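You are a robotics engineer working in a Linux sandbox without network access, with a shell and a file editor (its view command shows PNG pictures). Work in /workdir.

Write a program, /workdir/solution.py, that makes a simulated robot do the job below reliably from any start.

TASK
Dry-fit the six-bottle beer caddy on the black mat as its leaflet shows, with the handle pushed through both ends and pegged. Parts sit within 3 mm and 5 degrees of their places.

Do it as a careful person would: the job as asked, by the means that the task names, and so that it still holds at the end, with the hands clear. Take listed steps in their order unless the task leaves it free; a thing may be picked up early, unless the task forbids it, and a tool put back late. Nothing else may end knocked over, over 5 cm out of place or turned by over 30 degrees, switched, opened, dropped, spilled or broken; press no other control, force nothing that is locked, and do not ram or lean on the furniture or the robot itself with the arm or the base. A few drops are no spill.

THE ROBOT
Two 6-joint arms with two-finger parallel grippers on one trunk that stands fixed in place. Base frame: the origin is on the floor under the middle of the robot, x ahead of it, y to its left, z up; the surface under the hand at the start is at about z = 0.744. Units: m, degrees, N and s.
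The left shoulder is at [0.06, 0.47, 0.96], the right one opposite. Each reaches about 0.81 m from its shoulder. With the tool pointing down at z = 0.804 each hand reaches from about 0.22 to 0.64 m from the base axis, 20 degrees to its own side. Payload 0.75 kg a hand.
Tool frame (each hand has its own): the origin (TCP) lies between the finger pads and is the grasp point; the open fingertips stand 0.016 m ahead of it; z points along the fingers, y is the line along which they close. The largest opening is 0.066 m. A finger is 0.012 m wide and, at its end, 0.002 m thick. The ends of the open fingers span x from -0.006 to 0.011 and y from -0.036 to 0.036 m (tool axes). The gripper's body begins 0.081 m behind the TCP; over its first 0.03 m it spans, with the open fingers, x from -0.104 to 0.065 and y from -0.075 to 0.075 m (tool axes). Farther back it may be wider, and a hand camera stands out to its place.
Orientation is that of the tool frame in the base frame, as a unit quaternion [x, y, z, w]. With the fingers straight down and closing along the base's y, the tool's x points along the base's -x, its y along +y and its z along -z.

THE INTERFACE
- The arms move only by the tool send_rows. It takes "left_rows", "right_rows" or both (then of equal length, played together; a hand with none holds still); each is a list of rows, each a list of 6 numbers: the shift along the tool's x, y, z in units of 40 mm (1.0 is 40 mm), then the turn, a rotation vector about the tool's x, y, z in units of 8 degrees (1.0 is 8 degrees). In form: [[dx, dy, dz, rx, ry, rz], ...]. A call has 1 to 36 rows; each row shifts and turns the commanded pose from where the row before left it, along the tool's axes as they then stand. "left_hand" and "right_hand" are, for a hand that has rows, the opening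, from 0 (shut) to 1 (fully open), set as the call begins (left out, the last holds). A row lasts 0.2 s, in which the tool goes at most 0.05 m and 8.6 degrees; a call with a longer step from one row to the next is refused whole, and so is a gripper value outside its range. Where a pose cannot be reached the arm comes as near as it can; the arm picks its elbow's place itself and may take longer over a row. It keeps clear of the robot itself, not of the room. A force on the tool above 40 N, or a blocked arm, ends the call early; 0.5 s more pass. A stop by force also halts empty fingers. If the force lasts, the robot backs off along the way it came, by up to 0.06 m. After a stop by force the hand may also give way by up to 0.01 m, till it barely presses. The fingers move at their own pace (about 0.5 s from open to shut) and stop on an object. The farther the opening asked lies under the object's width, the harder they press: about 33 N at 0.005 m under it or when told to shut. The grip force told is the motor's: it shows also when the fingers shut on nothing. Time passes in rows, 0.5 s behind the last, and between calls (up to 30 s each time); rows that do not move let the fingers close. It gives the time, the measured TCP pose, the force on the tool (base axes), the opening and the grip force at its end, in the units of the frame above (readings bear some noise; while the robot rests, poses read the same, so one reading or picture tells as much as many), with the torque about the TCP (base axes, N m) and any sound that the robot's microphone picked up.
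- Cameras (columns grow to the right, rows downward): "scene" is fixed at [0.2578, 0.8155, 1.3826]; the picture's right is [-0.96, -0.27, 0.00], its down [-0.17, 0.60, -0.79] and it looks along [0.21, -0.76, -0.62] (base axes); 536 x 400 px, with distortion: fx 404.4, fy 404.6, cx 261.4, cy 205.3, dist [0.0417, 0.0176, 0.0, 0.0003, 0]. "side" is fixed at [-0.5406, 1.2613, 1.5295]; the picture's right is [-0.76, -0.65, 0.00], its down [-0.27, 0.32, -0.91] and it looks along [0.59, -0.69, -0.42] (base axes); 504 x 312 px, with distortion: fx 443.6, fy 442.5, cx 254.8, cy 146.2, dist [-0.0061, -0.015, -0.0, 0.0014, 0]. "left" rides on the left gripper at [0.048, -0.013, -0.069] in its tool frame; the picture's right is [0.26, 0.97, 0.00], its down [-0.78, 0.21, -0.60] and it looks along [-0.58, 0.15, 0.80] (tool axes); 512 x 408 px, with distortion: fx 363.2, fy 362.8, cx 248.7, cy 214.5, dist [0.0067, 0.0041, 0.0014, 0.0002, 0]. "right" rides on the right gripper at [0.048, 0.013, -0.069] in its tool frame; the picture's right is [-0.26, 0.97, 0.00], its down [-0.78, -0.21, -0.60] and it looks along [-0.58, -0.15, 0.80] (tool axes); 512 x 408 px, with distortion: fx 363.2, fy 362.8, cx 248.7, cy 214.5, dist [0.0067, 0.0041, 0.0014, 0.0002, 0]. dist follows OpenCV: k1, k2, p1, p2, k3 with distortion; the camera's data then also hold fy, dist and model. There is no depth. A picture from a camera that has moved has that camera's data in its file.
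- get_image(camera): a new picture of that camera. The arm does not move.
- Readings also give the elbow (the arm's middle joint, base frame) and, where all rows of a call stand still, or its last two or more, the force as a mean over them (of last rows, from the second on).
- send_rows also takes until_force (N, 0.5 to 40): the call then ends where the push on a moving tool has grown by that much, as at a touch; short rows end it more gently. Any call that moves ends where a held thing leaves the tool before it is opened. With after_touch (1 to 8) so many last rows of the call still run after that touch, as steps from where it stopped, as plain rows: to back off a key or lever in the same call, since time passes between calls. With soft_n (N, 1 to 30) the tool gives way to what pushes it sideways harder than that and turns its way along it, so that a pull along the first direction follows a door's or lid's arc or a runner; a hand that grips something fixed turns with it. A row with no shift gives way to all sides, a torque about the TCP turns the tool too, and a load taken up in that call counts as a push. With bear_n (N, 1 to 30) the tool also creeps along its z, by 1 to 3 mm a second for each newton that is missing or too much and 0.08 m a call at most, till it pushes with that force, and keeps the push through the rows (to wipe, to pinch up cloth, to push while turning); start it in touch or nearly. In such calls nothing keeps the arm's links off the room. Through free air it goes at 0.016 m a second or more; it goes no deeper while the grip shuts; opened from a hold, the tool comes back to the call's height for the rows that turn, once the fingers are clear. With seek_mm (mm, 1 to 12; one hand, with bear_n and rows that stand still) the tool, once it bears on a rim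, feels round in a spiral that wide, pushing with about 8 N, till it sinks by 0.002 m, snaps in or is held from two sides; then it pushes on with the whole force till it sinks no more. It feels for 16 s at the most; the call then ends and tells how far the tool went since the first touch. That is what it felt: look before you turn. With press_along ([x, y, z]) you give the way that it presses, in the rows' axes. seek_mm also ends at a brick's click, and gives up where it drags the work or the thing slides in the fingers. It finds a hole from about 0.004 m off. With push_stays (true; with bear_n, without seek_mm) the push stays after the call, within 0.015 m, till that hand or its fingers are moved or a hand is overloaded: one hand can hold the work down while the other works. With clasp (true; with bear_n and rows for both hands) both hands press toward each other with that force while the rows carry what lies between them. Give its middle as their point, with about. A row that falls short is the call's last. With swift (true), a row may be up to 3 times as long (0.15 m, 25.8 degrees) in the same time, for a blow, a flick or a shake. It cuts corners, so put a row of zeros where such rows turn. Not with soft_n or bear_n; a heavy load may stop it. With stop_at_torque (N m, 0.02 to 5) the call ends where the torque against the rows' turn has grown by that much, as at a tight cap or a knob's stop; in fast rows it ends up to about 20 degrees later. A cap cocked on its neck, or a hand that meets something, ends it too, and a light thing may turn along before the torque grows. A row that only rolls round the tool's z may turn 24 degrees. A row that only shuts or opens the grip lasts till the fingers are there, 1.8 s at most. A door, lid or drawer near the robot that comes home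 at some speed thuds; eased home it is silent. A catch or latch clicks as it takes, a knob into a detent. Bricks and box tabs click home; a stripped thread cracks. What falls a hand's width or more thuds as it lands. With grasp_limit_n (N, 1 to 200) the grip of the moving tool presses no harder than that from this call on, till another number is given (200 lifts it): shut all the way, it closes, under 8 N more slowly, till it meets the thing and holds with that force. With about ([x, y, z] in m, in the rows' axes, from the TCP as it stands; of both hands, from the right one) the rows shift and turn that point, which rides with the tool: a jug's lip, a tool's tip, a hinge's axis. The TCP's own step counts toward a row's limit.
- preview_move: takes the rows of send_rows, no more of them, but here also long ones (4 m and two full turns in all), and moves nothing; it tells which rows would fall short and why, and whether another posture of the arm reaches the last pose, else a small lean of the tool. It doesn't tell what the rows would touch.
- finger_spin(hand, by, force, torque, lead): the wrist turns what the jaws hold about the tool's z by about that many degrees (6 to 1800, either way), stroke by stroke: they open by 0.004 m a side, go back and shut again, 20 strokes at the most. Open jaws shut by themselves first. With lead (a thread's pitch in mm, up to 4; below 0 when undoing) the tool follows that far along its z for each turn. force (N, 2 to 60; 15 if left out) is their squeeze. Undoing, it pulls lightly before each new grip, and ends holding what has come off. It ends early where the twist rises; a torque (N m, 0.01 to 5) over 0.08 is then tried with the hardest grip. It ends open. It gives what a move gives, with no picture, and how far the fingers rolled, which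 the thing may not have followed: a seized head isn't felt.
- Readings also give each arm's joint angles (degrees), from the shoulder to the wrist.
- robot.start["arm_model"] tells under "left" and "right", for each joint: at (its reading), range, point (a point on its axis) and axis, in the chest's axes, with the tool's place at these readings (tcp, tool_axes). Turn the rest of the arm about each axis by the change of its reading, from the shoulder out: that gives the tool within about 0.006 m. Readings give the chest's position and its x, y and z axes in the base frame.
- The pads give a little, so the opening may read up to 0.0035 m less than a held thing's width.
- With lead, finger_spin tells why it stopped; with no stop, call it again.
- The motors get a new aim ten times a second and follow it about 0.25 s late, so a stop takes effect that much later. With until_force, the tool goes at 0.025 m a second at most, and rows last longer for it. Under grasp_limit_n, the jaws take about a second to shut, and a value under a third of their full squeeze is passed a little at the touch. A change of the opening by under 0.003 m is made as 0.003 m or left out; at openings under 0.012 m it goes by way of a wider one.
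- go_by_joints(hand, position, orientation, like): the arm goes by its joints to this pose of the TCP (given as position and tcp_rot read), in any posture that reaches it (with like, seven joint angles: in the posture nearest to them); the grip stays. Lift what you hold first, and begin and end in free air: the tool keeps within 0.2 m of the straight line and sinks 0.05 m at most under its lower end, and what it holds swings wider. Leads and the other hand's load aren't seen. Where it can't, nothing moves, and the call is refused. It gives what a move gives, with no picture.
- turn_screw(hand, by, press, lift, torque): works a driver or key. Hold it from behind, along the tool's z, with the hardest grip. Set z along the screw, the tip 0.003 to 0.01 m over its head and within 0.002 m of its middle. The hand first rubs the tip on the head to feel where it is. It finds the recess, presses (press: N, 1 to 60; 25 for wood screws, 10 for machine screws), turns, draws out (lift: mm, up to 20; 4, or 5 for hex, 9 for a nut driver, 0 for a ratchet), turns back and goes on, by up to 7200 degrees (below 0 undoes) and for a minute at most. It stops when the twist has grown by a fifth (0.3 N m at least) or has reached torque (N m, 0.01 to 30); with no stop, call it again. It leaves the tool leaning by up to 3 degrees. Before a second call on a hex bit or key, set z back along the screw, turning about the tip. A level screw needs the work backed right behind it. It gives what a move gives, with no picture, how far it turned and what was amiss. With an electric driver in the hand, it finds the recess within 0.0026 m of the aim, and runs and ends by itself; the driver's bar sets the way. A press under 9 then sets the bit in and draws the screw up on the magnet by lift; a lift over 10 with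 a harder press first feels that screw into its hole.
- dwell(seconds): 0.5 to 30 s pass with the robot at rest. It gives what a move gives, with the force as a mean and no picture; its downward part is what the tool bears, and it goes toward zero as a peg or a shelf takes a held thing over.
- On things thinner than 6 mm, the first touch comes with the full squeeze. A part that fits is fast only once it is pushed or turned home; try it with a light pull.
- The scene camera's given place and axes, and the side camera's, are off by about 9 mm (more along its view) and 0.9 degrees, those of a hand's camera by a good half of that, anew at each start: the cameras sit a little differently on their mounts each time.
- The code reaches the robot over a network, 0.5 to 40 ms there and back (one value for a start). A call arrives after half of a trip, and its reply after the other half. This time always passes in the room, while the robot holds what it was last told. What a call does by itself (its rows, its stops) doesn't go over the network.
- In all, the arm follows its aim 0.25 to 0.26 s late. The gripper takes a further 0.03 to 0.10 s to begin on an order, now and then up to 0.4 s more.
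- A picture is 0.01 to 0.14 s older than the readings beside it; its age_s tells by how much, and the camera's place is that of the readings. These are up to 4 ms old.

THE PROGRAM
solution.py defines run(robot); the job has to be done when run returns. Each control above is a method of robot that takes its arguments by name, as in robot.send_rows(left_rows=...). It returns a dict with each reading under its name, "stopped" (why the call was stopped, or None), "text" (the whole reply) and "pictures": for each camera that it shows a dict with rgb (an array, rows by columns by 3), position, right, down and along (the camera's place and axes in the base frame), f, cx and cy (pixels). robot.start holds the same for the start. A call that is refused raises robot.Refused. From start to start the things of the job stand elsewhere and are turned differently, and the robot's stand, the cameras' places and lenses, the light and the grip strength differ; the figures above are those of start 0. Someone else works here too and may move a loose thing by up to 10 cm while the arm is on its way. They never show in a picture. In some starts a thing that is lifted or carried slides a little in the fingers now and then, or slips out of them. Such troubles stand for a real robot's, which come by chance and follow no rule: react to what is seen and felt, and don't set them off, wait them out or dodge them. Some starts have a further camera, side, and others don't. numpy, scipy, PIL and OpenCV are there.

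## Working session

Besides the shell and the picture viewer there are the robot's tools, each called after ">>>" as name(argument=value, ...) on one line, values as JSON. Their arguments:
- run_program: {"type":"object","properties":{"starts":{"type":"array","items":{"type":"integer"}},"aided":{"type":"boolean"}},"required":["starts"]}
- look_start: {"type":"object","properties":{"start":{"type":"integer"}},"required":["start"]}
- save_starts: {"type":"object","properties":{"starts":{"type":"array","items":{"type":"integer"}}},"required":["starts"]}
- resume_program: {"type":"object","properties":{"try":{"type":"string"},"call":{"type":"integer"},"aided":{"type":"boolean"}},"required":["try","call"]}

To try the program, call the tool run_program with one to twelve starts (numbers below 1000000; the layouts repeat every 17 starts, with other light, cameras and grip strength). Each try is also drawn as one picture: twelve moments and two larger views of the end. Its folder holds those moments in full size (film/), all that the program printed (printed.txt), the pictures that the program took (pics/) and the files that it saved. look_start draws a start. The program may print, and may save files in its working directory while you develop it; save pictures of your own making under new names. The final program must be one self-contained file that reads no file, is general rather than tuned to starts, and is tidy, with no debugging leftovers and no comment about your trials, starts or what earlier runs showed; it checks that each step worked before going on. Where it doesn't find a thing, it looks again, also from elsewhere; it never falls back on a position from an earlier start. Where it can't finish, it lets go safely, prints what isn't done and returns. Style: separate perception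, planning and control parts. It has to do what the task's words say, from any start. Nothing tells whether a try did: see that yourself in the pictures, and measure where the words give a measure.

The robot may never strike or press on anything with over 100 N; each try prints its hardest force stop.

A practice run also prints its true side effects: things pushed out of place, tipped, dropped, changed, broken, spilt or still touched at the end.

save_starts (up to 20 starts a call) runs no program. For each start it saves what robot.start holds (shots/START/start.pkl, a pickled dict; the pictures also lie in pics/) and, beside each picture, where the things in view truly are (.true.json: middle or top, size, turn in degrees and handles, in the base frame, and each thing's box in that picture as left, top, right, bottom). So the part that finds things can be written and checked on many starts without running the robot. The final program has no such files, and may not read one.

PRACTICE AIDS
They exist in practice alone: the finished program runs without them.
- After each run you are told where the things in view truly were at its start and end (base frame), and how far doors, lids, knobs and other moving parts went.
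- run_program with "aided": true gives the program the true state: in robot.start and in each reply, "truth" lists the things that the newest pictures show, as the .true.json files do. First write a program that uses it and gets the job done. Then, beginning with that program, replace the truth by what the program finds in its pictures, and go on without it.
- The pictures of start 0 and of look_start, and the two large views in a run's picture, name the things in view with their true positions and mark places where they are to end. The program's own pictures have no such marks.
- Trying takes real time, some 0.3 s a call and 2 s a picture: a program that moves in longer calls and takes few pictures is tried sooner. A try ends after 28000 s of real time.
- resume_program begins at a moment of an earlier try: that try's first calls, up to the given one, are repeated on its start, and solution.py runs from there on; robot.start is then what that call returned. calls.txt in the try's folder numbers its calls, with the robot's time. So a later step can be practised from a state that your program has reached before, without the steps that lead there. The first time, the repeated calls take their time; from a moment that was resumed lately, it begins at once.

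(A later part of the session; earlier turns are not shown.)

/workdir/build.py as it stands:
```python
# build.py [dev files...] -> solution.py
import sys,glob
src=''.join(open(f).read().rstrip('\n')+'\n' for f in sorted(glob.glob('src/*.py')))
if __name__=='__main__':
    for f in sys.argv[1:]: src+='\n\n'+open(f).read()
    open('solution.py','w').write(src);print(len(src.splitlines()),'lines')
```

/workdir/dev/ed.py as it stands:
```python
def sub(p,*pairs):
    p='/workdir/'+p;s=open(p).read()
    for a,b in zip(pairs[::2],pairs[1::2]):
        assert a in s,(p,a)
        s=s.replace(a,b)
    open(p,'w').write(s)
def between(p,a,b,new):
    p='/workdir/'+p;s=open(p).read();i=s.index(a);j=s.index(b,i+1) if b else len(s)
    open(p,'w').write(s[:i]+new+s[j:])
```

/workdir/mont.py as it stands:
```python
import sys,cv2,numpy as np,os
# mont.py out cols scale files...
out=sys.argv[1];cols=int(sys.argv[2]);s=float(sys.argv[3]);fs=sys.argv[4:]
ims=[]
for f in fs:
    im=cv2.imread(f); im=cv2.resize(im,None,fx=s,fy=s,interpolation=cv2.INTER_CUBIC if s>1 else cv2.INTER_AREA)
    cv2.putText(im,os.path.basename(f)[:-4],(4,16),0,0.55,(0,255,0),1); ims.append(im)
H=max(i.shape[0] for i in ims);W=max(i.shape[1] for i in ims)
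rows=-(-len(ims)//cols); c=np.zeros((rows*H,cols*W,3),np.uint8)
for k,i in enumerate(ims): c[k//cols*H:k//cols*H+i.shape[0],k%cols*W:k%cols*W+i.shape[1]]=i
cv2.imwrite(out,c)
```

```bash
cd /workdir; cut -c1-200 runs/010_start2/log.txt | grep -v "glide\|travel" | awk 'NR>0' | sed -n '1,25p;75,190p'
```

```text
   0     1 drag right
   0     1   take floor0 right c[125.   0.  -3.] tilt 38 head -1 q[ 43.  50.  78. -50.  34.  82.] cost 165.3
   3     3     look -> right floor0 1453/0.75 short_divider0 156/0.75
   5     4     look -> right floor0 1357/0.73
   6     5     settle [ 1.   1.8 -0.4  0.1 -0.   0.1]
   8     5     settle -> (False, array([ 1.5,  0.6, -1.3,  0.4,  0.2, -0.1]))
   9     6     grip -> right  lead [ 0.18 -0.37 -0.38  0.2   0.24 -0.27] F [-1. -2.  4.] w 13.7
   9     6   take -> [-1.1 -0.   1.1 -0.  -0.2  0. ]
  15     9   grip -> right  lead [ 0.64 -0.43 -0.21 -0.01 -0.22 -0.28] F [3. 2. 4.] w 21.3
  16    11   best -> right promise 0.57
  18    13   look -> right floor0 2083/0.73 red_slat0 226/0.69
  18    13 drag -> ('floor', array([-0.4, -4.4,  0.9, -0. ,  0.2, -1.6]))
  18    13 drag left
  18    13   take floor0 left c[-125.    0.   -3.] tilt 37 head -2 q[ 43.  49.  79. -50.  32.  80.] cost 160.4
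  22    15     look -> left floor0 1374/0.76 red_slat0 490/0.76 red_slat1 258/0.73 peg1 141/0.75
  24    17     look -> left floor0 1132/0.77 red_slat0 97/0.83 peg1 215/0.77
  25    17     settle [-0.2  0.2  0.3 -0.1 -0.1 -0.2]
  25    17     settle -> (True, array([-0.2,  0.2,  0.3, -0.1, -0.1, -0.2]))
  26    18     grip -> left  lead [-0.09 -0.49 -0.6  -0.25 -0.14  0.47] F [-8.  6.  6.] w 13.7
  26    18   take -> [-0.6 -0.  -0.1  0.   0.   0. ]
  30    20   grip -> left  lead [ 0.14 -0.8  -0.03 -0.5  -0.14  0.24] F [ 3. -1.  2.] w 21.7
  31    21   best -> left promise 0.56
  33    22   look -> left floor0 2088/0.68 top_rail0 394/0.59 peg1 87/0.65
  33    22 drag -> ('floor', array([-0.7, -0.8,  0.1, -0.1,  0.1, -3.1]))
  33    22 CHECKPOINT end panel 33
  79    58 grip -> right  lead [-0.03 -1.43 -0.8   0.22 -0.05 -0.13] F [ 7. 12.  2.] w 40.3
  80    59 fit end_panel1 fitting 0.0 left c[ -0.   0. 130.] tilt 68 head -4 q[  49.   39.   92. -102.   42.  -53.] cost 0.0
  82    63   line_up 
  82    63     best -> right promise 1.42
  84    67     look -> right floor0 1880/0.63 end_panel0 409/0.43 end_panel1 1048/0.55 red_slat0 158/0.65 top_rail0 1104/0.74 top_rail1 226/0.73 | inhand [-0.6  0.1 -0.2  0.5 -0.  -0.3]
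  86    68     look -> right floor0 1683/0.63 end_panel0 409/0.40 end_panel1 738/0.59 red_slat0 147/0.60 top_rail0 1108/0.76 top_rail1 227/0.72 | inhand [-0.6  0.1 -0.3  0.5 -0.  -0.4]
  86    68     settle [-2.3  2.5 -2.3  0.5  0.3 -0.1]
  90    70     settle -> (False, array([ 1.1, -0.6,  1.8, -0.6, -0.1,  0. ]))
  90    70   line_up -> doubt 1.79
  90    70   stroke 
  92    72     look -> right floor0 1619/0.62 end_panel0 409/0.44 end_panel1 601/0.59 top_rail0 1118/0.74 top_rail1 227/0.69 | inhand [-0.4  0.1 -0.8  0.5 -0.1 -0.5]
  92    72   stroke -> (np.True_, array([2.4, 1.4, 2.4]))
  92    72   stroke 
  94    73     look -> right floor0 1600/0.60 end_panel0 410/0.42 end_panel1 591/0.56 top_rail0 1105/0.73 top_rail1 227/0.64 | inhand [-0.5  0.2 -1.2  0.8 -0.8 -0.3]
  94    73   stroke -> (np.True_, array([3.2, 1.4, 1.6]))
  95    74   grip -> left  lead [-0.05 -0.29 -0.49 -0.03  0.39 -0.43] F [ 0. -0.  3.] w 40.3
  97    75   look -> right floor0 1599/0.61 end_panel0 410/0.41 end_panel1 1319/0.50 red_slat0 158/0.64 top_rail0 1089/0.76 top_rail1 227/0.73
  97    75 fit -> (array([ 0.4,  0.4, -0.2, -0.1,  0.1,  0.1]), 'floor', array([-0.7, -0.7,  0.6,  0.1, -0. , -3.3]))
  97    75 CHECKPOINT long divider 97
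  97    75 take long_divider0 right c[-23.   0.  66.] tilt 30 head -90 q[ 43.  22. 114. -23.  67. 148.] cost 0.0
 100    79   look -> right long_divider0 657/0.56
 102    80   look -> right long_divider0 1057/0.34
 103    80   settle [-0.6 -0.2  0.6  0.  -0.   0.2]
 103    80   settle -> (True, array([-0.6, -0.2,  0.6,  0. , -0. ,  0.2]))
 104    81   grip -> right  lead [-0.19  0.05 -0.29 -0.26  0.15  0.24] F [1. 1. 5.] w 4.9
 104    81 take -> [ 0.4  0.  -0.4 -0.   0.  -0. ]
 105    81 fit long_divider0 fitting 1.9 right c[-22.  -0.  66.] tilt 35 head 56 q[ 44.  55.  53.  11.  38. -54.] cost 2.2
 107    86   line_up 
 107    86     best -> left promise 1.22
 109    89     look -> left floor0 1415/0.56 end_panel0 227/0.60 end_panel1 1396/0.38 long_divider0 1252/0.65 top_rail0 1208/0.58 top_rail1 94/0.39 | inhand [ 0.4  0.  -0.4 -0.2 -0.  -0. ]
 111    91     look -> left floor0 1141/0.55 end_panel0 301/0.52 end_panel1 1352/0.44 long_divider0 1274/0.55 top_rail0 1222/0.63 top_rail1 94/0.29 | inhand [ 0.5 -0.  -0.4 -0.3 -0.1 -0. ]
 111    91     settle [-1.7 -0.3  4.8  0.   0.2  0.3]
 112    92     settle -> (True, array([-0.1, -0.2,  2.1, -0.2,  0.2, -0.1]))
 112    92   line_up -> doubt 0.95
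 112    92   stroke 
 114    95     look -> left floor0 1133/0.57 end_panel0 266/0.55 end_panel1 1374/0.45 long_divider0 934/0.56 top_rail0 1201/0.59 top_rail1 82/0.40 | inhand [ 0.6 -0.  -0.5 -0.5  0.2  0.1]
 114    95   stroke -> (np.True_, array([-0.8, -0. ,  4.4]))
 115    96   grip -> right  lead [-0.05  0.   -1.72  0.27  0.39 -0.24] F [-16. -16.   2.] w 11.0
 117    97   grip -> right  lead [-0.16 -0.08 -1.89  0.07  0.49  0.3 ] F [-7. -8.  2.] w 30.8
 118    98   grip -> right  lead [-0.14 -0.28 -1.37  0.37  0.21 -0.12] F [-4. -4.  2.] w 33.8
 120    99   look -> left floor0 1142/0.57 end_panel0 348/0.64 end_panel1 1326/0.45 long_divider0 1018/0.59 top_rail0 1205/0.64 top_rail1 83/0.55
 120    99 fit -> (array([ 0.3,  0.2, -0.5, -0.6,  0. ,  0.1]), 'floor', array([-0.9, -0.8,  0.5,  0.1, -0.1, -3.4]))
 120    99 CHECKPOINT short divider 120
 120    99 take short_divider0 right c[-40.   0.  61.] tilt 38 head -1 q[ 44.  27. 114. -68.  28. -76.] cost 0.0
 122   102   look -> right floor0 677/0.69 end_panel0 587/0.55 short_divider0 434/0.64 short_divider1 276/0.75 top_rail0 251/0.62 top_rail1 468/0.59
 124   103   look -> right floor0 512/0.72 end_panel0 242/0.47 short_divider0 659/0.70 short_divider1 318/0.77
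 125   103   settle [-1.   1.3  0.1  0.1  0.2  0. ]
 127   104   settle -> (False, array([-0.4, -0.9,  0.2,  0.4,  0.2, -0.3]))
 128   104   grip -> right  lead [-0.   -1.57 -0.37  0.3   0.13 -0.46] F [ 9.  8. -1.] w 4.9
 128   104 take -> [ 0.6  0.  -0.7 -0.  -0.1  0. ]
 129   105 fit short_divider0 fitting 0.0 right c[-40.  -0.  62.] tilt 38 head -4 q[  54.   51.   62.  -41.   53. -101.] cost 0.0
 131   108   line_up 
 131   109     best -> left promise 1.08
 133   111     look -> left floor0 883/0.68 end_panel0 414/0.55 end_panel1 1693/0.50 long_divider0 453/0.56 short_divider0 591/0.65 top_rail0 447/0.50 peg1 83/0.63 | inhand [ 0.   0.  -0.7  0.3 -0.   
 135   112     look -> left floor0 789/0.73 end_panel0 265/0.60 end_panel1 1708/0.52 long_divider0 431/0.59 short_divider0 592/0.60 top_rail0 460/0.47 peg1 84/0.65 | inhand [ 0.1  0.  -0.7  0.3 -0.1  
 135   112     settle [ 1.1  0.6  0.6  0.2 -0.2  0.1]
 139   114     settle -> (False, array([ 1.7,  0.2,  4. ,  0.3, -0.2, -0.4]))
 139   114   line_up -> doubt 0.77
 139   114   stroke 
 141   115     look -> left floor0 755/0.71 end_panel0 245/0.69 end_panel1 1706/0.52 long_divider0 450/0.57 short_divider0 645/0.61 top_rail0 449/0.46 peg1 84/0.64 | inhand [ 0.3  0.1 -0.3  0.5 -0.3  
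 141   115   stroke -> (np.True_, array([-1.4,  0.6,  2.4]))
 141   115   stroke 
 143   118     look -> left floor0 704/0.70 end_panel0 395/0.61 end_panel1 1705/0.52 long_divider0 542/0.58 short_divider0 420/0.58 top_rail0 355/0.48 peg1 84/0.62 | inhand [ 0.2  0.2 -0.6  1.1 -0.6  
 143   118   stroke -> (np.True_, array([-0.3,  0.4,  2.8]))
 144   118   grip -> right  lead [-0.19 -0.07 -1.03 -0.21  0.29  0.09] F [-4. -7.  4.] w 33.8
 146   119   look -> left floor0 747/0.68 end_panel0 499/0.60 end_panel1 1697/0.52 long_divider0 542/0.60 short_divider0 595/0.61 top_rail0 450/0.53 peg1 84/0.68
 146   119 fit -> (array([ 0.2, -0. ,  0.2, -0.7,  0. , -0.2]), 'floor', array([-1. , -0.7,  0.7,  0.2, -0.1, -3.4]))
 146   119 CHECKPOINT short divider 146
 146   120 take short_divider1 right c[-57.   0.  61.] tilt 53 head -1 q[  43.   25.  132. -118.   38.  -26.] cost 0.1
 148   122   look -> right floor0 566/0.68 end_panel0 169/0.58 short_divider1 423/0.57 top_rail0 106/0.58 top_rail1 72/0.28!
 150   123   look -> right floor0 221/0.63 short_divider1 646/0.57
 151   123   settle [ 0.1  1.  -0.1 -0.2 -0.2  0.3]
 153   124   settle -> (False, array([-1.2,  1.4,  2.2, -0.2,  0.6, -0.5]))
 154   124   grip -> right  lead [-0.09 -1.44 -0.9   0.58 -0.25 -0.79] F [ 2.  4. -2.] w 4.9
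 154   124 take -> [ 2.3  0.  -1.4  0.  -0.5  0.1]
 155   125 fit short_divider1 fitting 0.0 right c[-57.  -0.  64.] tilt 52 head -4 q[ 63.  66.  41. -55.  62. -91.] cost 3.0
 156   127   line_up 
 156   127     best -> left promise 0.88
 157   128     look -> left floor0 598/0.70 end_panel0 396/0.63 end_panel1 1704/0.50 long_divider0 394/0.52 short_divider0 127/0.79 short_divider1 868/0.73 top_rail0 344/0.49 peg1 84/0.67 | inhand [ 1
 159   130     look -> left floor0 561/0.65 end_panel0 459/0.65 end_panel1 1705/0.51 long_divider0 436/0.56 short_divider0 316/0.69 short_divider1 729/0.70 top_rail0 213/0.44 peg1 85/0.66 | inhand [ 1
 159   130     settle [ 0.5  2.4  6.1  0.7 -0.3  0. ]
 163   131     settle -> (False, array([ 1.2,  0.2,  2.6,  0. , -0.2, -0.2]))
 163   131   line_up -> doubt 0.81
 163   131   stroke 
 165   133     look -> left floor0 549/0.66 end_panel0 545/0.67 end_panel1 1710/0.52 long_divider0 452/0.59 short_divider0 361/0.70 short_divider1 719/0.72 top_rail0 202/0.31 peg1 85/0.64 | inhand [ 1
 165   133   stroke -> (np.True_, array([-0.4,  0.2,  3.6]))
 165   133   stroke 
 167   135     look -> left floor0 572/0.61 end_panel0 563/0.64 end_panel1 1710/0.54 long_divider0 495/0.63 short_divider0 599/0.64 short_divider1 537/0.61 peg1 85/0.68 | inhand [ 1.6  0.1 -2.2 -0.3 -
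 167   135   stroke -> (np.True_, array([-0.3,  0.2,  3.4]))
 168   135   grip -> right  lead [-0.24  0.01 -1.91  0.1   0.14 -0.98] F [0. 2. 3.] w 33.8
 170   137   look -> left floor0 715/0.66 end_panel0 584/0.63 end_panel1 1711/0.53 long_divider0 495/0.64 short_divider0 600/0.65 short_divider1 608/0.63 top_rail0 273/0.35 peg1 85/0.69
 170   137 fit -> (array([ 0.5,  0.7, -0.1,  0.2, -0.1, -0.2]), 'floor', array([-0.7, -1. ,  0.8,  0.2, -0. , -3.4]))
 170   137 CHECKPOINT end 170
```

View /workdir/runs/010_start2/film.png

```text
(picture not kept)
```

```bash
cd /workdir; tail -3 runs/010_start2/calls.txt; echo "dict(until=11,run='010_start2',call=170)" > dev/cfg
```

```text
168 278.7 s send_rows
169 280.9 s send_rows
170 280.9 s get_image
```

>>> resume_program(try="010_start2", call=170)

```text
start 2: the program ran to its end; ended at 383 s after 52 calls; force stops 0; side effects: cad slat20 is still touched; picture: runs/011_start2/film.png
truly, at the start (base frame, m): caddy floor middle [0.552, -0.002, 0.751], turned -90.0 degrees; end panel middle [0.505, -0.332, 0.874], turned 0.0 degrees; pale slat middle [0.419, 0.395, 0.763], turned 0.0 degrees; red slat middle [0.419, 0.227, 0.763], turned 0.0 degrees; pale slat middle [0.419, 0.311, 0.763], turned 0.0 degrees; top rail middle [0.35, -0.002, 0.757], turned -90.0 degrees; short divider middle [0.505, -0.207, 0.781], turned 0.0 degrees; handle peg middle [0.466, 0.426, 0.766], turned 120.0 degrees; end panel middle [0.505, -0.395, 0.874], turned 0.0 degrees; pale slat middle [0.419, 0.353, 0.763], turned 0.0 degrees; red slat middle [0.419, 0.185, 0.763], turned 0.0 degrees; pale slat middle [0.419, 0.269, 0.763], turned 0.0 degrees; top rail middle [0.413, -0.002, 0.757], turned -88.0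 degrees; short divider middle [0.505, -0.267, 0.781], turned 0.0 degrees; handle peg middle [0.676, 0.163, 0.766], turned -28.0 degrees; long divider middle [0.335, -0.292, 0.786], turned -90.0 degrees
truly, at the end (base frame, m): caddy floor middle [0.552, -0.001, 0.751], turned -93.0 degrees; end panel middle [0.545, -0.113, 0.872], turned -3.0 degrees; pale slat middle [0.419, 0.395, 0.763], turned 0.0 degrees; red slat middle [0.419, 0.227, 0.763], turned 0.0 degrees; pale slat middle [0.476, 0.002, 0.855], turned 87.0 degrees; top rail middle [0.35, -0.002, 0.757], turned -90.0 degrees; short divider middle [0.549, -0.036, 0.795], turned -3.0 degrees; handle peg middle [0.466, 0.426, 0.766], turned 120.0 degrees; end panel middle [0.558, 0.111, 0.872], turned 177.0 degrees; pale slat middle [0.419, 0.353, 0.763], turned 0.0 degrees; red slat middle [0.419, 0.185, 0.763], turned 0.0 degrees; pale slat middle [0.627, -0.006, 0.785], turned 87.0 degrees; top rail middle [0.413, -0.002, 0.757], turned -88.0 degrees; short divider middle [0.554, 0.035, 0.795], turned -4.0 degrees; handle peg middle [0.676, 0.163, 0.766], turned -28.0 degrees; long divider middle [0.552, -0.001, 0.792], turned 87.0 degrees
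Traceback (most recent call last):
  File "solution.py", line 2387, in run
    Handling(C,part,place,fit(W,place)).run()
    ~~~~~~~~~~~~~~~~~~~~~~~~~~~~~~~~~~~~~~~^^
  File "solution.py", line 2276, in run
    return self.fit(holds[0])
           ~~~~~~~~^^^^^^^^^^
  File "solution.py", line 2304, in g
    try: r=f(self,*a,**k)
           ~^^^^^^^^^^^^^
  File "solution.py", line 2255, in fit
    if self.stroke(fitting, stage):
       ~~~~~~~~~~~^^^^^^^^^^^^^^^^
  File "solution.py", line 2304, in g
    try: r=f(self,*a,**k)
           ~^^^^^^^^^^^^^
  File "solution.py", line 2198, in stroke
    self.look(self.world.other(self.part.parent))
    ~~~~~~~~~^^^^^^^^^^^^^^^^^^^^^^^^^^^^^^^^^^^^
  File "solution.py", line 2098, in look
    sighting = self.crew.look(hand.name)
  File "solution.py", line 2304, in g
    try: r=f(self,*a,**k)
           ~^^^^^^^^^^^^^
  File "solution.py", line 2032, in look
    sighting.absorb()
    ~~~~~~~~~~~~~~~^^
  File "solution.py", line 1234, in absorb
    self.lay(frames, still)
    ~~~~~~~~^^^^^^^^^^^^^^^
  File "solution.py", line 1202, in lay
    found = self.search(frames, firm, step, blur)
  File "solution.py", line 1142, in search
    _, sizes, modes = np.linalg.svd(moves / np.sqrt(len(seen)), full_matrices=False)
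                      ~~~~~~~~~~~~~^^^^^^^^^^^^^^^^^^^^^^^^^^^^^^^^^^^^^^^^^^^^^^^^^
numpy.linalg.LinAlgError: SVD did not converge
calls 222 wait 49 total 159
```

```bash
cd /workdir; cut -c1-210 runs/011_start2/log.txt | sed 's/ \(top_rail\|peg\|short_div\|long_div\|red_slat\)[a-z]*[0-9] [0-9]*\/[-0-9.]*!\?//g'; wc -l solution.py; cat src/*.py | wc -l
```

```text
 170   102 CHECKPOINT pale slat 170
 170   103 take pale_slat0 left c[0. 0. 7.] tilt 15 head 180 q[26. 38. 91.  7. 65. 21.] cost 0.5
 171   104   travel -> 3 corners q[24. 33. 82.  6. 79. 22.] left err [ 0.8  4.6 -0.8] 0.6 lead [ 0.19 -0.33  0.08  0.05 -0.35  0.12] F [ 4. -2.  4.] w 66.1
 172   105   look -> left pale_slat0 933/0.63! pale_slat1 975/0.77 pale_slat2 943/0.73 pale_slat3 437/0.64
 172   105   regain -> ('pale_slat0', True)
 173   105   glide -> left err [ 0.4 -0.   0.3] 0.2 lead [ 0.24 -0.24  0.16  0.31 -0.19 -0.07] F [ 4. -1.  4.] w 19.8
 174   106   look -> left pale_slat0 785/0.73 pale_slat1 797/0.68 pale_slat2 177/0.57
 175   106   glide -> left err [ 0.   0.3 -0.7] 0.3 lead [-0.04 -0.18 -0.09  0.39  0.22  0.02] F [ 4. -1.  5.] w 19.8
 175   106   settle [ 0.3 -0.3 -0.7  0.   0.2 -0.1]
 175   106   settle -> (True, array([ 0.3, -0.3, -0.7,  0. ,  0.2, -0.1]))
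 176   107   grip -> left  lead [ 0.   -0.23 -0.1   0.16  0.2   0.04] F [-5.  1.  4.] w 11.0
 176   107 take -> [ 0.1  0.   1.1  0.  -0.1 -0. ]
 177   107 glide -> left err [ 1.4 -0.7  0.9] 0.2 lead [ 0.08 -1.94 -0.62 -0.1   0.15  0.3 ] F [ 0. -1. -8.] w 10.6
 178   110 travel -> 3 corners q[ 20. -22. 108.   0.  80.  20.] right err [-1.1 -1.3  3.6] 0.4 lead [ 0.21 -0.78 -0.18 -0.03 -0.35  0.64] F [9. 3. 6.] w 33.8
 179   112 travel -> 3 corners q[ 32.  28. 116. 105.  73.  41.] left err [1.2 0.7 1.7] 0.2 lead [ 0.39 -1.59  0.16  0.65 -0.1   0.07] F [10. -4. -8.] w 10.6
 179   112 take pale_slat0 right c[-126.    0.   -2.] tilt 50 head 86 q[ 51.  14.  85.  39.  44. -47.] cost 10.8
 180   113   travel -> 2 corners q[ 45.   3.  89.  39.  53. -47.] right err [-3.1  0.9 -4.8] 0.6 lead [-0.34  0.19 -2.    0.38  0.41  0.15] F [-8. -8. -4.] w 65.7
 181   114   look -> right end_panel1 535/0.61 pale_slat0 499/0.56 pale_slat1 161/0.58 pale_slat2 65/0.49 | inhand [ 56.2  -0.  112.4  -0.6 134.9   0.8]
 182   115   glide -> right err [0.1 0.3 2.3] 0.2 lead [ 0.03 -0.04 -1.2   0.4  -0.3  -0.05] F [ -8. -10.  -3.] w 33.8
 183   115   look -> right end_panel1 195/0.68 pale_slat0 726/0.49 pale_slat1 142/0.58 | inhand [ 56.2   0.  112.2  -0.8 134.6   0.9]
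 184   116   glide -> right err [ 1.5 -0.9 -0. ] 0.2 lead [ 0.21 -0.02 -1.42 -0.12 -0.06  0.2 ] F [ -9. -10.  -2.] w 33.8
 184   116   settle [-0.4  1.7  0.6 -0.1  0.2 -0.2]
 186   117   settle -> (False, array([ 1.2,  1.4,  0.3,  0.1,  0.2, -0.1]))
 187   117   grip -> right  lead [ 0.1  -0.15 -1.08  0.13  0.08 -0.13] F [ -8. -10.   0.] w 4.9
 187   117 take -> [-0.8 -0.   0.   0.  -0.   0. ]
 188   118 grip -> left  lead [ 0.34 -1.36 -0.2   0.36 -0.02  0.08] F [ 6. -4. -7.] w 39.9
 189   119 glide -> left err [ 0.8  0.3 -0.7] 0.2 lead [ 0.05 -1.68  0.32  0.35  0.1  -0.2 ] F [10. -4. -7.] w 39.9
 189   119 fit pale_slat0 fitting 1.5 right c[-126.   -0.   -1.] tilt 60 head 86 q[16. 64. 51. 68. 61. 76.] cost 9.3
 191   122   travel -> 4 corners q[15. 54. 52. 65. 65. 84.] right err [-0.1 -2.5  2.2] 0.1 lead [ 0.34  0.06 -1.04  0.52 -0.18  0.15] F [-1. -1.  4.] w 4.9
 191   122   line_up 
 191   122     best -> left promise 2.55
 193   127     travel -> 3 corners q[  50.   38.   70.  -40.   18. -117.] left err [-0.7  0.8  0.5] 0.4 lead [-0.17 -0.21 -0.98  0.06 -0.62 -0.11] F [-12.  12.   1.] w 65.7
 194   128     look -> left floor0 388/0.56 end_panel0 1760/0.53 pale_slat0 975/0.68 | inhand [-0.4  0.   0.6  0.3  0.9 -0. ]
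 195   128     glide -> right err [-0.1  0.3 -0.3] 0.4 lead [ 0.13 -0.01 -1.68  0.76  0.01  0.18] F [-19.  -6.   4.] w 4.9
 196   129     look -> left floor0 389/0.52 end_panel0 1660/0.53 pale_slat0 992/0.71 | inhand [-0.4  0.   0.5  0.3  1.1 -0. ]
 197   130     look -> right floor0 155/0.76 end_panel0 429/0.66 end_panel1 198/0.52 pale_slat0 699/0.60 | inhand [-1.5 -0.1  1.9 -0.1  0.3
 197   130     settle [ 1.6  0.3 -0.5 -0.3  0.1 -0.3]
 201   131     settle -> (False, array([ 0.8, -1.6, -0.3,  1. , -0.6, -0.4]))
 201   131   line_up -> doubt 1.15
 201   131   stroke 
 202   134     glide -> right err [ 0.7 -0.4  0.6] 0.1 lead [ 0.17 -0.47 -1.04  0.25 -0.21  0.18] F [-20.  -7.   3.] w 4.9
 203   135     look -> left floor0 390/0.54! end_panel0 1690/0.53 pale_slat0 750/0.71 | inhand [-1.3 -0.1  1.9  0.1  0.9  0.2]
 203   135   stroke -> (np.True_, array([ 0.8,  0.6, -0. ]))
 203   135   stroke 
 204   137     glide -> right err [ 0.4 -0.2  0.1] 0.2 lead [ 0.2  -0.34 -1.35  0.52  0.12  0.12] F [-20.  -5.   6.] w 4.9
 205   137     look -> left floor0 331/0.49! end_panel0 1749/0.54 pale_slat0 311/0.69 | inhand [-1.2 -0.1  1.8  0.2  1.1  0.3]
 205   137   stroke -> (np.True_, array([ 0.7,  0.8, -0.3]))
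 206   138   grip -> right  lead [ 0.22 -0.37 -1.29  0.16  0.11  0.31] F [-12.  -4.   5.] w 33.8
 207   139   glide -> right err [-0.3  1.  -3.7] 0.4 lead [-0.26 -2.46 -0.08  0.16  0.2  -0.13] F [ 22.   5. -10.] w 33.8
 208   140   look -> left floor0 331/0.47! end_panel0 1761/0.47 pale_slat0 234/0.61
 208   140 fit -> (array([ 0.5,  0.2,  0.3,  0.7, -0.1, -0.2]), 'floor', array([-1.1, -1. ,  0.8,  0.2, -0. , -3.1]))
 208   140 CHECKPOINT pale slat 208
 208   141 take pale_slat1 left c[0. 0. 7.] tilt 22 head 179 q[  20.   40.   90.    8.   72. -165.] cost 2.8
 209   143   travel -> 4 corners q[  19.   36.   78.    7.   87. -164.] left err [ 2.   1.1 -3.6] 0.5 lead [ 0.13 -0.71  0.27  0.25  0.29 -0.19] F [ 4. -1.  3.] w 65.7
 210   144   look -> left pale_slat1 665/0.73 pale_slat2 620/0.73 pale_slat3 356/0.78
 211   145   glide -> left err [-1.3  0.7 -0.5] 0.4 lead [ 0.3  -0.27 -0.12  0.24  0.21  0.3 ] F [ 5. -1.  3.] w 20.5
 212   145   look -> left pale_slat1 757/0.61 pale_slat2 429/0.62 pale_slat3 131/0.48
 213   146   glide -> left err [ 0.2 -0.8  0.7] 0.0 lead [ 0.17 -0.26  0.08  0.23  0.03  0.18] F [ 3. -0.  3.] w 20.5
 213   146   settle [ 0.  -0.8  0.7 -0.  -0.  -0. ]
 213   146   settle -> (True, array([ 0. , -0.8,  0.7, -0. , -0. , -0. ]))
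 214   146   grip -> left  lead [ 0.17 -0.32  0.08  0.23  0.04  0.19] F [0. 1. 4.] w 10.6
 214   146 take -> [-0.   0.  -0.3  0.  -0.   0. ]
 215   147 glide -> left err [ 1.2 -0.4  1.3] 0.4 lead [ 0.26 -1.77 -0.83 -0.16  0.44  0.12] F [-1.  1. -8.] w 10.6
 215   147 fit pale_slat1 fitting 1.5 left c[ 0. -0.  7.] tilt 23 head -93 q[ 43.  56.  48.  20.  62. -58.] cost 1.6
 216   150   travel -> 4 corners q[ 42.  51.  40.  19.  75. -54.] left err [-1.6 -0.8  2.1] 0.4 lead [ 0.12 -0.46  0.2   0.16 -0.65  0.21] F [1. 0. 4.] w 10.6
 216   150   line_up 
 216   150     best -> right promise 1.17
 217   153     travel -> 3 corners q[ 33.  23. 117. 101.  40. -49.] right err [-1.7  0.5 -1.1] 0.3 lead [-0.05 -0.18 -0.49 -0.15 -0.09  0.38] F [ 2. -1.  4.] w 65.7
 218   154     look -> right floor0 603/0.66 end_panel0 925/0.43 end_panel1 983/0.53 pale_slat1 892/0
 219   155     glide -> left err [ 0.6  0.5 -2.8] 0.1 lead [-0.05 -0.72 -0.04  0.47 -0.25  0.09] F [ 6. -5.  4.] w 10.6
 220   156     look -> right floor0 659/0.67 end_panel0 854/0.42 end_panel1 810/0.50 pale_slat1 1090/
 220   156     settle [ 0.6 -0.4  2.3 -0.2 -0.2 -0.2]
 220   156     settle -> (True, array([ 0.6, -0.4,  2.3, -0.2, -0.2, -0.2]))
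 220   156   line_up -> doubt 0.68
 220   156   stroke 
 221   158     glide -> left err [ 0.8 -0.8  3.1] 0.5 lead [ 0.17 -0.25 -0.91  0.09 -0.11 -0.06] F [-14.  15.   1.] w 10.6
2390 solution.py
2276
```

```bash
cd /workdir; sed -n '1p;169,172p;207,210p' runs/011_start2/calls.txt; cat > /tmp/e.py <<'EOF'
exec(open('dev/ed.py').read())
sub('src/e_track.py','''        _, sizes, modes = np.linalg.svd(moves / np.sqrt(len(seen)), full_matrices=False)
        count = min(np.sum(sizes > 1.0), 7)
        if count == 0:
            return None
        sizes, modes = sizes[:count], modes[:count]
''','''        squares, modes = np.linalg.eigh(moves.T @ moves / len(seen))
        count = min(np.sum(squares > 1.0), 7)
        if count == 0:
            return None
        sizes, modes = np.sqrt(squares[-count:]), modes.T[-count:]
''')
EOF
python3 /tmp/e.py; python3 build.py dev/trace.py dev/ex5.py; echo "dict(until=16,run='011_start2',call=208)" > dev/cfg
cat > dev/lg.sh <<'EOF'
#!/bin/bash
# lg.sh run [from] [to] : condensed log
f=$(ls -d /workdir/runs/$1*/ | head -1)log.txt
awk -v a=${2:-0} -v b=${3:-99999} '$1>=a && $1<=b' $f | sed 's/ lead \[[^]]*\]//; s/np.True_/T/; s/np.False_/F/; s/array//g; s/  */ /g' | cut -c1-${W:-190}
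EOF
chmod +x dev/lg.sh
```

```text
1 1.9 s go_by_joints
169 280.9 s send_rows
170 280.9 s get_image
171 284.6 s send_rows
172 284.6 s get_image
207 351.7 s send_rows
208 351.7 s get_image
209 358.2 s send_rows
210 358.2 s get_image
2390 lines
```

>>> resume_program(try="011_start2", call=208)

```text
start 2: the program ran to its end; ended at 633 s after 151 calls; force stops 0; side effects: cad slat00 is still touched; picture: runs/012_start2/film.png
truly, at the start (base frame, m): caddy floor middle [0.552, -0.002, 0.751], turned -90.0 degrees; end panel middle [0.505, -0.332, 0.874], turned 0.0 degrees; pale slat middle [0.419, 0.395, 0.763], turned 0.0 degrees; red slat middle [0.419, 0.227, 0.763], turned 0.0 degrees; pale slat middle [0.419, 0.311, 0.763], turned 0.0 degrees; top rail middle [0.35, -0.002, 0.757], turned -90.0 degrees; short divider middle [0.505, -0.207, 0.781], turned 0.0 degrees; handle peg middle [0.466, 0.426, 0.766], turned 120.0 degrees; end panel middle [0.505, -0.395, 0.874], turned 0.0 degrees; pale slat middle [0.419, 0.353, 0.763], turned 0.0 degrees; red slat middle [0.419, 0.185, 0.763], turned 0.0 degrees; pale slat middle [0.419, 0.269, 0.763], turned 0.0 degrees; top rail middle [0.413, -0.002, 0.757], turned -88.0 degrees; short divider middle [0.505, -0.267, 0.781], turned 0.0 degrees; handle peg middle [0.676, 0.163, 0.766], turned -28.0 degrees; long divider middle [0.335, -0.292, 0.786], turned -90.0 degrees
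truly, at the end (base frame, m): caddy floor middle [0.552, -0.001, 0.751], turned -93.0 degrees; end panel middle [0.546, -0.113, 0.872], turned -3.0 degrees; pale slat middle [0.477, 0.003, 0.891], turned -93.0 degrees; red slat middle [0.477, 0.003, 0.811], turned 87.0 degrees; pale slat middle [0.477, 0.003, 0.785], turned 87.0 degrees; top rail middle [0.35, -0.002, 0.757], turned -90.0 degrees; short divider middle [0.55, -0.036, 0.795], turned -3.0 degrees; handle peg middle [0.466, 0.426, 0.766], turned 120.0 degrees; end panel middle [0.559, 0.111, 0.872], turned 177.0 degrees; pale slat middle [0.628, -0.006, 0.837], turned -93.0 degrees; red slat middle [0.628, -0.006, 0.811], turned 87.0 degrees; pale slat middle [0.628, -0.006, 0.785], turned 87.0 degrees; top rail middle [0.413, -0.002, 0.757], turned -88.0 degrees; short divider middle [0.554, 0.036, 0.795], turned -4.0 degrees; handle peg middle [0.676, 0.163, 0.766], turned -28.0 degrees; long divider middle [0.552, -0.001, 0.792], turned 87.0 degrees
Traceback (most recent call last):
  File "solution.py", line 2387, in run
    Handling(C,part,place,fit(W,place)).run()
    ~~~~~~~~~~~~~~~~~~~~~~~~~~~~~~~~~~~~~~~^^
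  File "solution.py", line 2276, in run
    return self.fit(holds[0])
           ~~~~~~~~^^^^^^^^^^
  File "solution.py", line 2304, in g
    try: r=f(self,*a,**k)
           ~^^^^^^^^^^^^^
  File "solution.py", line 2259, in fit
    raise Trouble(f"the {part.kind.name} does not go in")
<run_path>.Trouble: the pale slat does not go in
calls 359 wait 134 total 182
```

```bash
cd /workdir; dev/lg.sh 012 | grep -a "take \|fit \|stroke ->\|CHECK\|regain\|settle ->" | head -50; echo; dev/lg.sh 012 325 359 | sed 's/ \(top_rail\|peg\|short_div\|long_div\|red_slat\)[a-z]*[0-9] [0-9]*\/[-0-9.]*!\?//g' | head -70
```

```text
 208 26 CHECKPOINT pale slat 208
 208 28 take pale_slat1 left c[0. 0. 7.] tilt 22 head 179 q[ 20. 40. 90. 8. 72. -165.] cost 2.8
 213 32 settle -> (True, ([ 0.1, -0.7, -0.5, -0.2, -0.3, -0.1]))
 214 32 take -> [-0.1 0. 0.9 0. 0.3 -0. ]
 215 33 fit pale_slat1 fitting 1.5 left c[-0. -0. 6.] tilt 23 head -93 q[ 43. 56. 47. 19. 63. -58.] cost 1.5
 220 40 settle -> (True, ([ 0.1, -0.8, -0.8, 0.1, -0.2, -0.2]))
 222 44 stroke -> (T, ([0.5, 0.8, 0.8]))
 224 46 stroke -> (T, ([0.1, 0.5, 0.8]))
 227 47 fit -> (([ 0. , 0.2, -0.1, 1.8, -0. , -0. ]), 'floor', ([-1.2, -0.7, 0.8, 0.2, -0.1, -3.2]))
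 227 47 CHECKPOINT red slat 227
 227 48 take red_slat0 left c[0. 0. 0.] tilt 0 head -77 q[ 39. 37. 93. 0. 50. -142.] cost 0.4
 233 53 settle -> (True, ([ 0.6, 0.9, 0.7, -0.3, 0.1, -0.1]))
 234 53 take -> [-0.4 -0. -1.4 0. -0. 0. ]
 236 56 take red_slat0 right c[-126. 0. -2.] tilt 48 head 59 q[ 59. 2. 73. 0. 57. -18.] cost 9.2
 241 61 settle -> (True, ([ 0.3, 0.6, 0.7, -0.1, 0.1, 0.1]))
 242 62 take -> [-0.4 -0. -0.8 0. -0.1 0. ]
 244 64 fit red_slat0 fitting 0.0 right c[-126. -0. -2.] tilt 59 head 86 q[16. 63. 51. 67. 62. 76.] cost 7.1
 252 74 settle -> (True, ([ 0.3, 0.2, 0.2, -0.7, -0.2, -0. ]))
 254 78 stroke -> (T, ([1. , 0. , 2.5]))
 256 80 stroke -> (T, ([0.4, 0.6, 2.1]))
 259 82 fit -> (([ 0.1, 0.1, -0.1, 1.1, -0. , 0.2]), 'floor', ([-1.4, -0.4, 0.8, 0.2, -0.1, -3.2]))
 259 82 CHECKPOINT red slat 259
 259 84 take red_slat1 left c[0. 0. 7.] tilt 23 head -180 q[ 29. 45. 79. 11. 76. -156.] cost 0.0
 264 89 settle -> (True, ([-1. , 0.9, 0.4, 0.1, -0.1, -0.2]))
 265 89 take -> [ 0.9 -0. -0. -0. 0. 0. ]
 266 90 fit red_slat1 fitting 0.0 left c[1. 0. 7.] tilt 23 head -93 q[ 43. 55. 48. 20. 63. -58.] cost 0.1
 273 98 settle -> (True, ([-0.6, -0.8, -2.2, -0. , 0.2, 0.2]))
 275 102 stroke -> (T, ([-1. , 1.3, 3.7]))
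 277 105 stroke -> (T, ([-0.9, 1.9, 2.8]))
 280 107 fit -> (([ 0.3, 0.7, -0. , -0.2, -0.1, 0.2]), 'floor', ([-0.8, -0.6, 0.8, 0.2, -0. , -3.2]))
 280 107 CHECKPOINT pale slat 280
 280 108 take pale_slat2 left c[0. 0. 7.] tilt 22 head 179 q[15. 39. 92. 6. 71. 11.] cost 0.4
 287 112 settle -> (False, ([-0.1, 0.2, 2.9, -0.3, 0.5, 0.2]))
 288 113 take -> [ 0.8 -0. -2.9 0. -0.4 -0. ]
 290 115 take pale_slat2 right c[126. -0. -2.] tilt 44 head 61 q[ 53. 6. 74. 6. 56. -18.] cost 8.0
 295 120 settle -> (True, ([ 1.2, 0.9, 0.6, -0.1, 0.1, 0.2]))
 296 120 take -> [-1.4 -0. -0.6 0. -0.2 -0. ]
 298 121 fit pale_slat2 fitting 0.0 right c[127. 0. -1.] tilt 59 head 86 q[16. 60. 52. 66. 63. 79.] cost 5.7
 305 130 settle -> (True, ([ 0.6, 0.7, 0.7, 0. , 0.1, -0.1]))
 307 134 stroke -> (T, ([-0.1, -0.1, -1. ]))
 309 136 stroke -> (T, ([0.8, 0.6, 0.5]))
 312 138 fit -> (([ 0.2, 0.4, 0.2, 0.3, -0. , -0. ]), 'floor', ([-1. , -0.3, 0.9, 0.2, -0. , -3.2]))
 312 138 CHECKPOINT pale slat 312
 312 138 take pale_slat3 left c[-55. 0. 7.] tilt 7 head -1 q[ 14. 16. 133. -4. 24. 17.] cost 0.5
 319 143 settle -> (False, ([ 3.8, 1.6, 2.4, -0.1, 0.5, -0.1]))
 320 144 take -> [-4.3 -0. -2.8 0. -0.6 -0. ]
 321 144 fit pale_slat3 fitting 0.0 left c[-51. -0. 10.] tilt 9 head -93 q[ 43. 53. 44. 7. 77. -52.] cost 0.8
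 327 152 settle -> (True, ([-0.6, -0.7, 0.1, -0.3, 0.2, 0.1]))
 329 156 stroke -> (F, ([-3.4, 1.7, 8. ]))
 337 161 settle -> (False, ([ 0.1, 0.8, -3.4, -0.3, -0.2, 0. ]))

 325 151 glide -> left err [-0.2 -1.4 0.8] 0.4 F [ 25. -23. 2.] w 10.6
 326 151 look -> right end_panel0 1580/0.70 end_panel1 342/0.60 pale_slat3 644/0.56 | inhand [-5.2 0. -2. 0.1 -0.5 0.3]
 326 151 settle [-1. 0.5 -1.6 -0. 0.3 0.2]
 327 152 settle -> (True, ([-0.6, -0.7, 0.1, -0.3, 0.2, 0.1]))
 327 152 line_up -> doubt 1.09
 327 152 stroke 
 328 155 glide -> left err [0.8 0.1 1.7] 0.4 F [ 24. -20. -0.] w 10.6
 329 156 look -> right end_panel0 1512/0.66 end_panel1 141/0.65 pale_slat3 435/0.60 | inhand [-5.4 0. -1.9 0.1 1.5 0.3]
 329 156 stroke -> (F, ([-3.4, 1.7, 8. ]))
 330 157 glide -> left err [ 1.6 -1.2 -2.4] 0.2 F [ 9. -8. 1.] w 10.6
 330 157 line_up 
 330 157 best -> right promise 1.09
 331 158 look -> right end_panel0 1559/0.09! end_panel1 302/0.63 pale_slat3 625/0.58 | inhand [-5.6 -0. -1.7 0. 1.5 0.3]
 332 158 glide -> left err [ 0.9 -0.3 0.4] 0.2 F [ 5. -4. -6.] w 10.6
 333 159 look -> right end_panel0 1576/0.04! end_panel1 338/0.57 pale_slat3 646/0.59 | inhand [-5.6 -0. -1.7 0. 1.5 0.3]
 333 159 settle [-0.3 -1. -1. 0. 0.1 -0.1]
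 337 161 settle -> (False, ([ 0.1, 0.8, -3.4, -0.3, -0.2, 0. ]))
 337 161 line_up -> doubt 1.61
 337 161 stroke 
 338 164 glide -> left err [ 0.7 -3. 5.6] 0.9 F [ 24. -22. 2.] w 10.6
 339 165 look -> right end_panel0 1479/0.68 end_panel1 151/0.65 pale_slat3 621/0.52 | inhand [-5.5 -0. -2. 0.1 3.6 0.6]
 339 165 stroke -> (F, ([ 6.2, 3.7, 13.2]))
 340 166 glide -> left err [ 0.3 -0.7 4.7] 0.9 F [-9. 9. 0.] w 10.6
 340 166 line_up 
 340 166 best -> right promise 0.98
 341 168 travel -> 3 corners q[ 35. 13. 123. 122. 31. 34.] right err [ 0.1 -0.4 2.3] 0.5 F [10. 5. -5.] w 65.7
 342 169 look -> right floor0 804/0.66 end_panel0 708/0.49 end_panel1 397/0.50 pa
 343 170 glide -> left err [ 1. -2. 10.9] 1.2 F [-4. 4. -3.] w 10.6
 343 170 settle [ -2.9 -1.7 -13. -0.9 0.8 0.2]
 347 171 settle -> (False, ([-1.3, 0.5, -2.6, -0.7, 0.4, 0.1]))
 347 171 line_up -> doubt 2.26
 347 171 stroke 
 348 174 glide -> left err [ 3.6 -5.6 17.9] 1.2 F [ 12. -10. 7.] w 10.6
 349 174 look -> right floor0 793/0.67 end_panel0 655/0.52 end_panel1 356/0.48 pa
 349 174 stroke -> (F, ([ 6.3, 6.8, 15.2]))
 350 175 glide -> left err [ 0.2 -0.9 -5.1] 1.4 F [-4. 5. -9.] w 10.6
 350 175 line_up 
 350 176 best -> right promise 0.93
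 351 177 look -> right floor0 792/0.68 end_panel0 698/0.51 end_panel1 378/0.47 pa
 352 177 glide -> left err [ 0.9 -1.1 -4.8] 1.2 F [-5. 5. -9.] w 10.6
 352 177 settle [-1. -2.7 5.1 0.8 -0.1 -0.8]
 356 178 settle -> (False, ([ -3.2, -1.6, -10.3, -0.3, 0.4, 0.3]))
 356 178 line_up -> doubt 2.01
 356 178 stroke 
 357 181 glide -> left err [ 4.9 -7.2 22.2] 0.8 F [ 12. -11. 8.] w 10.6
 358 182 look -> right floor0 790/0.68 end_panel0 667/0.51 end_panel1 376/0.51 pa
 358 182 stroke -> (F, ([ 6.7, 7.6, 20.9]))
 359 182 glide -> left err [ 0.8 -1.9 2. ] 0.4 F [-4. 4. -9.] w 10.6
 359 182 fit TROUBLE the pale slat does not go in
```

```bash
cd /workdir; d=runs/012_start2/ov; python3 mont.py v/a.png 2 0.62 $d/0326_right.jpg $d/0329_right.jpg $d/0331_right.jpg $d/0339_right.jpg $d/0342_right.jpg $d/0358_right.jpg
```

```text
(no output)
```

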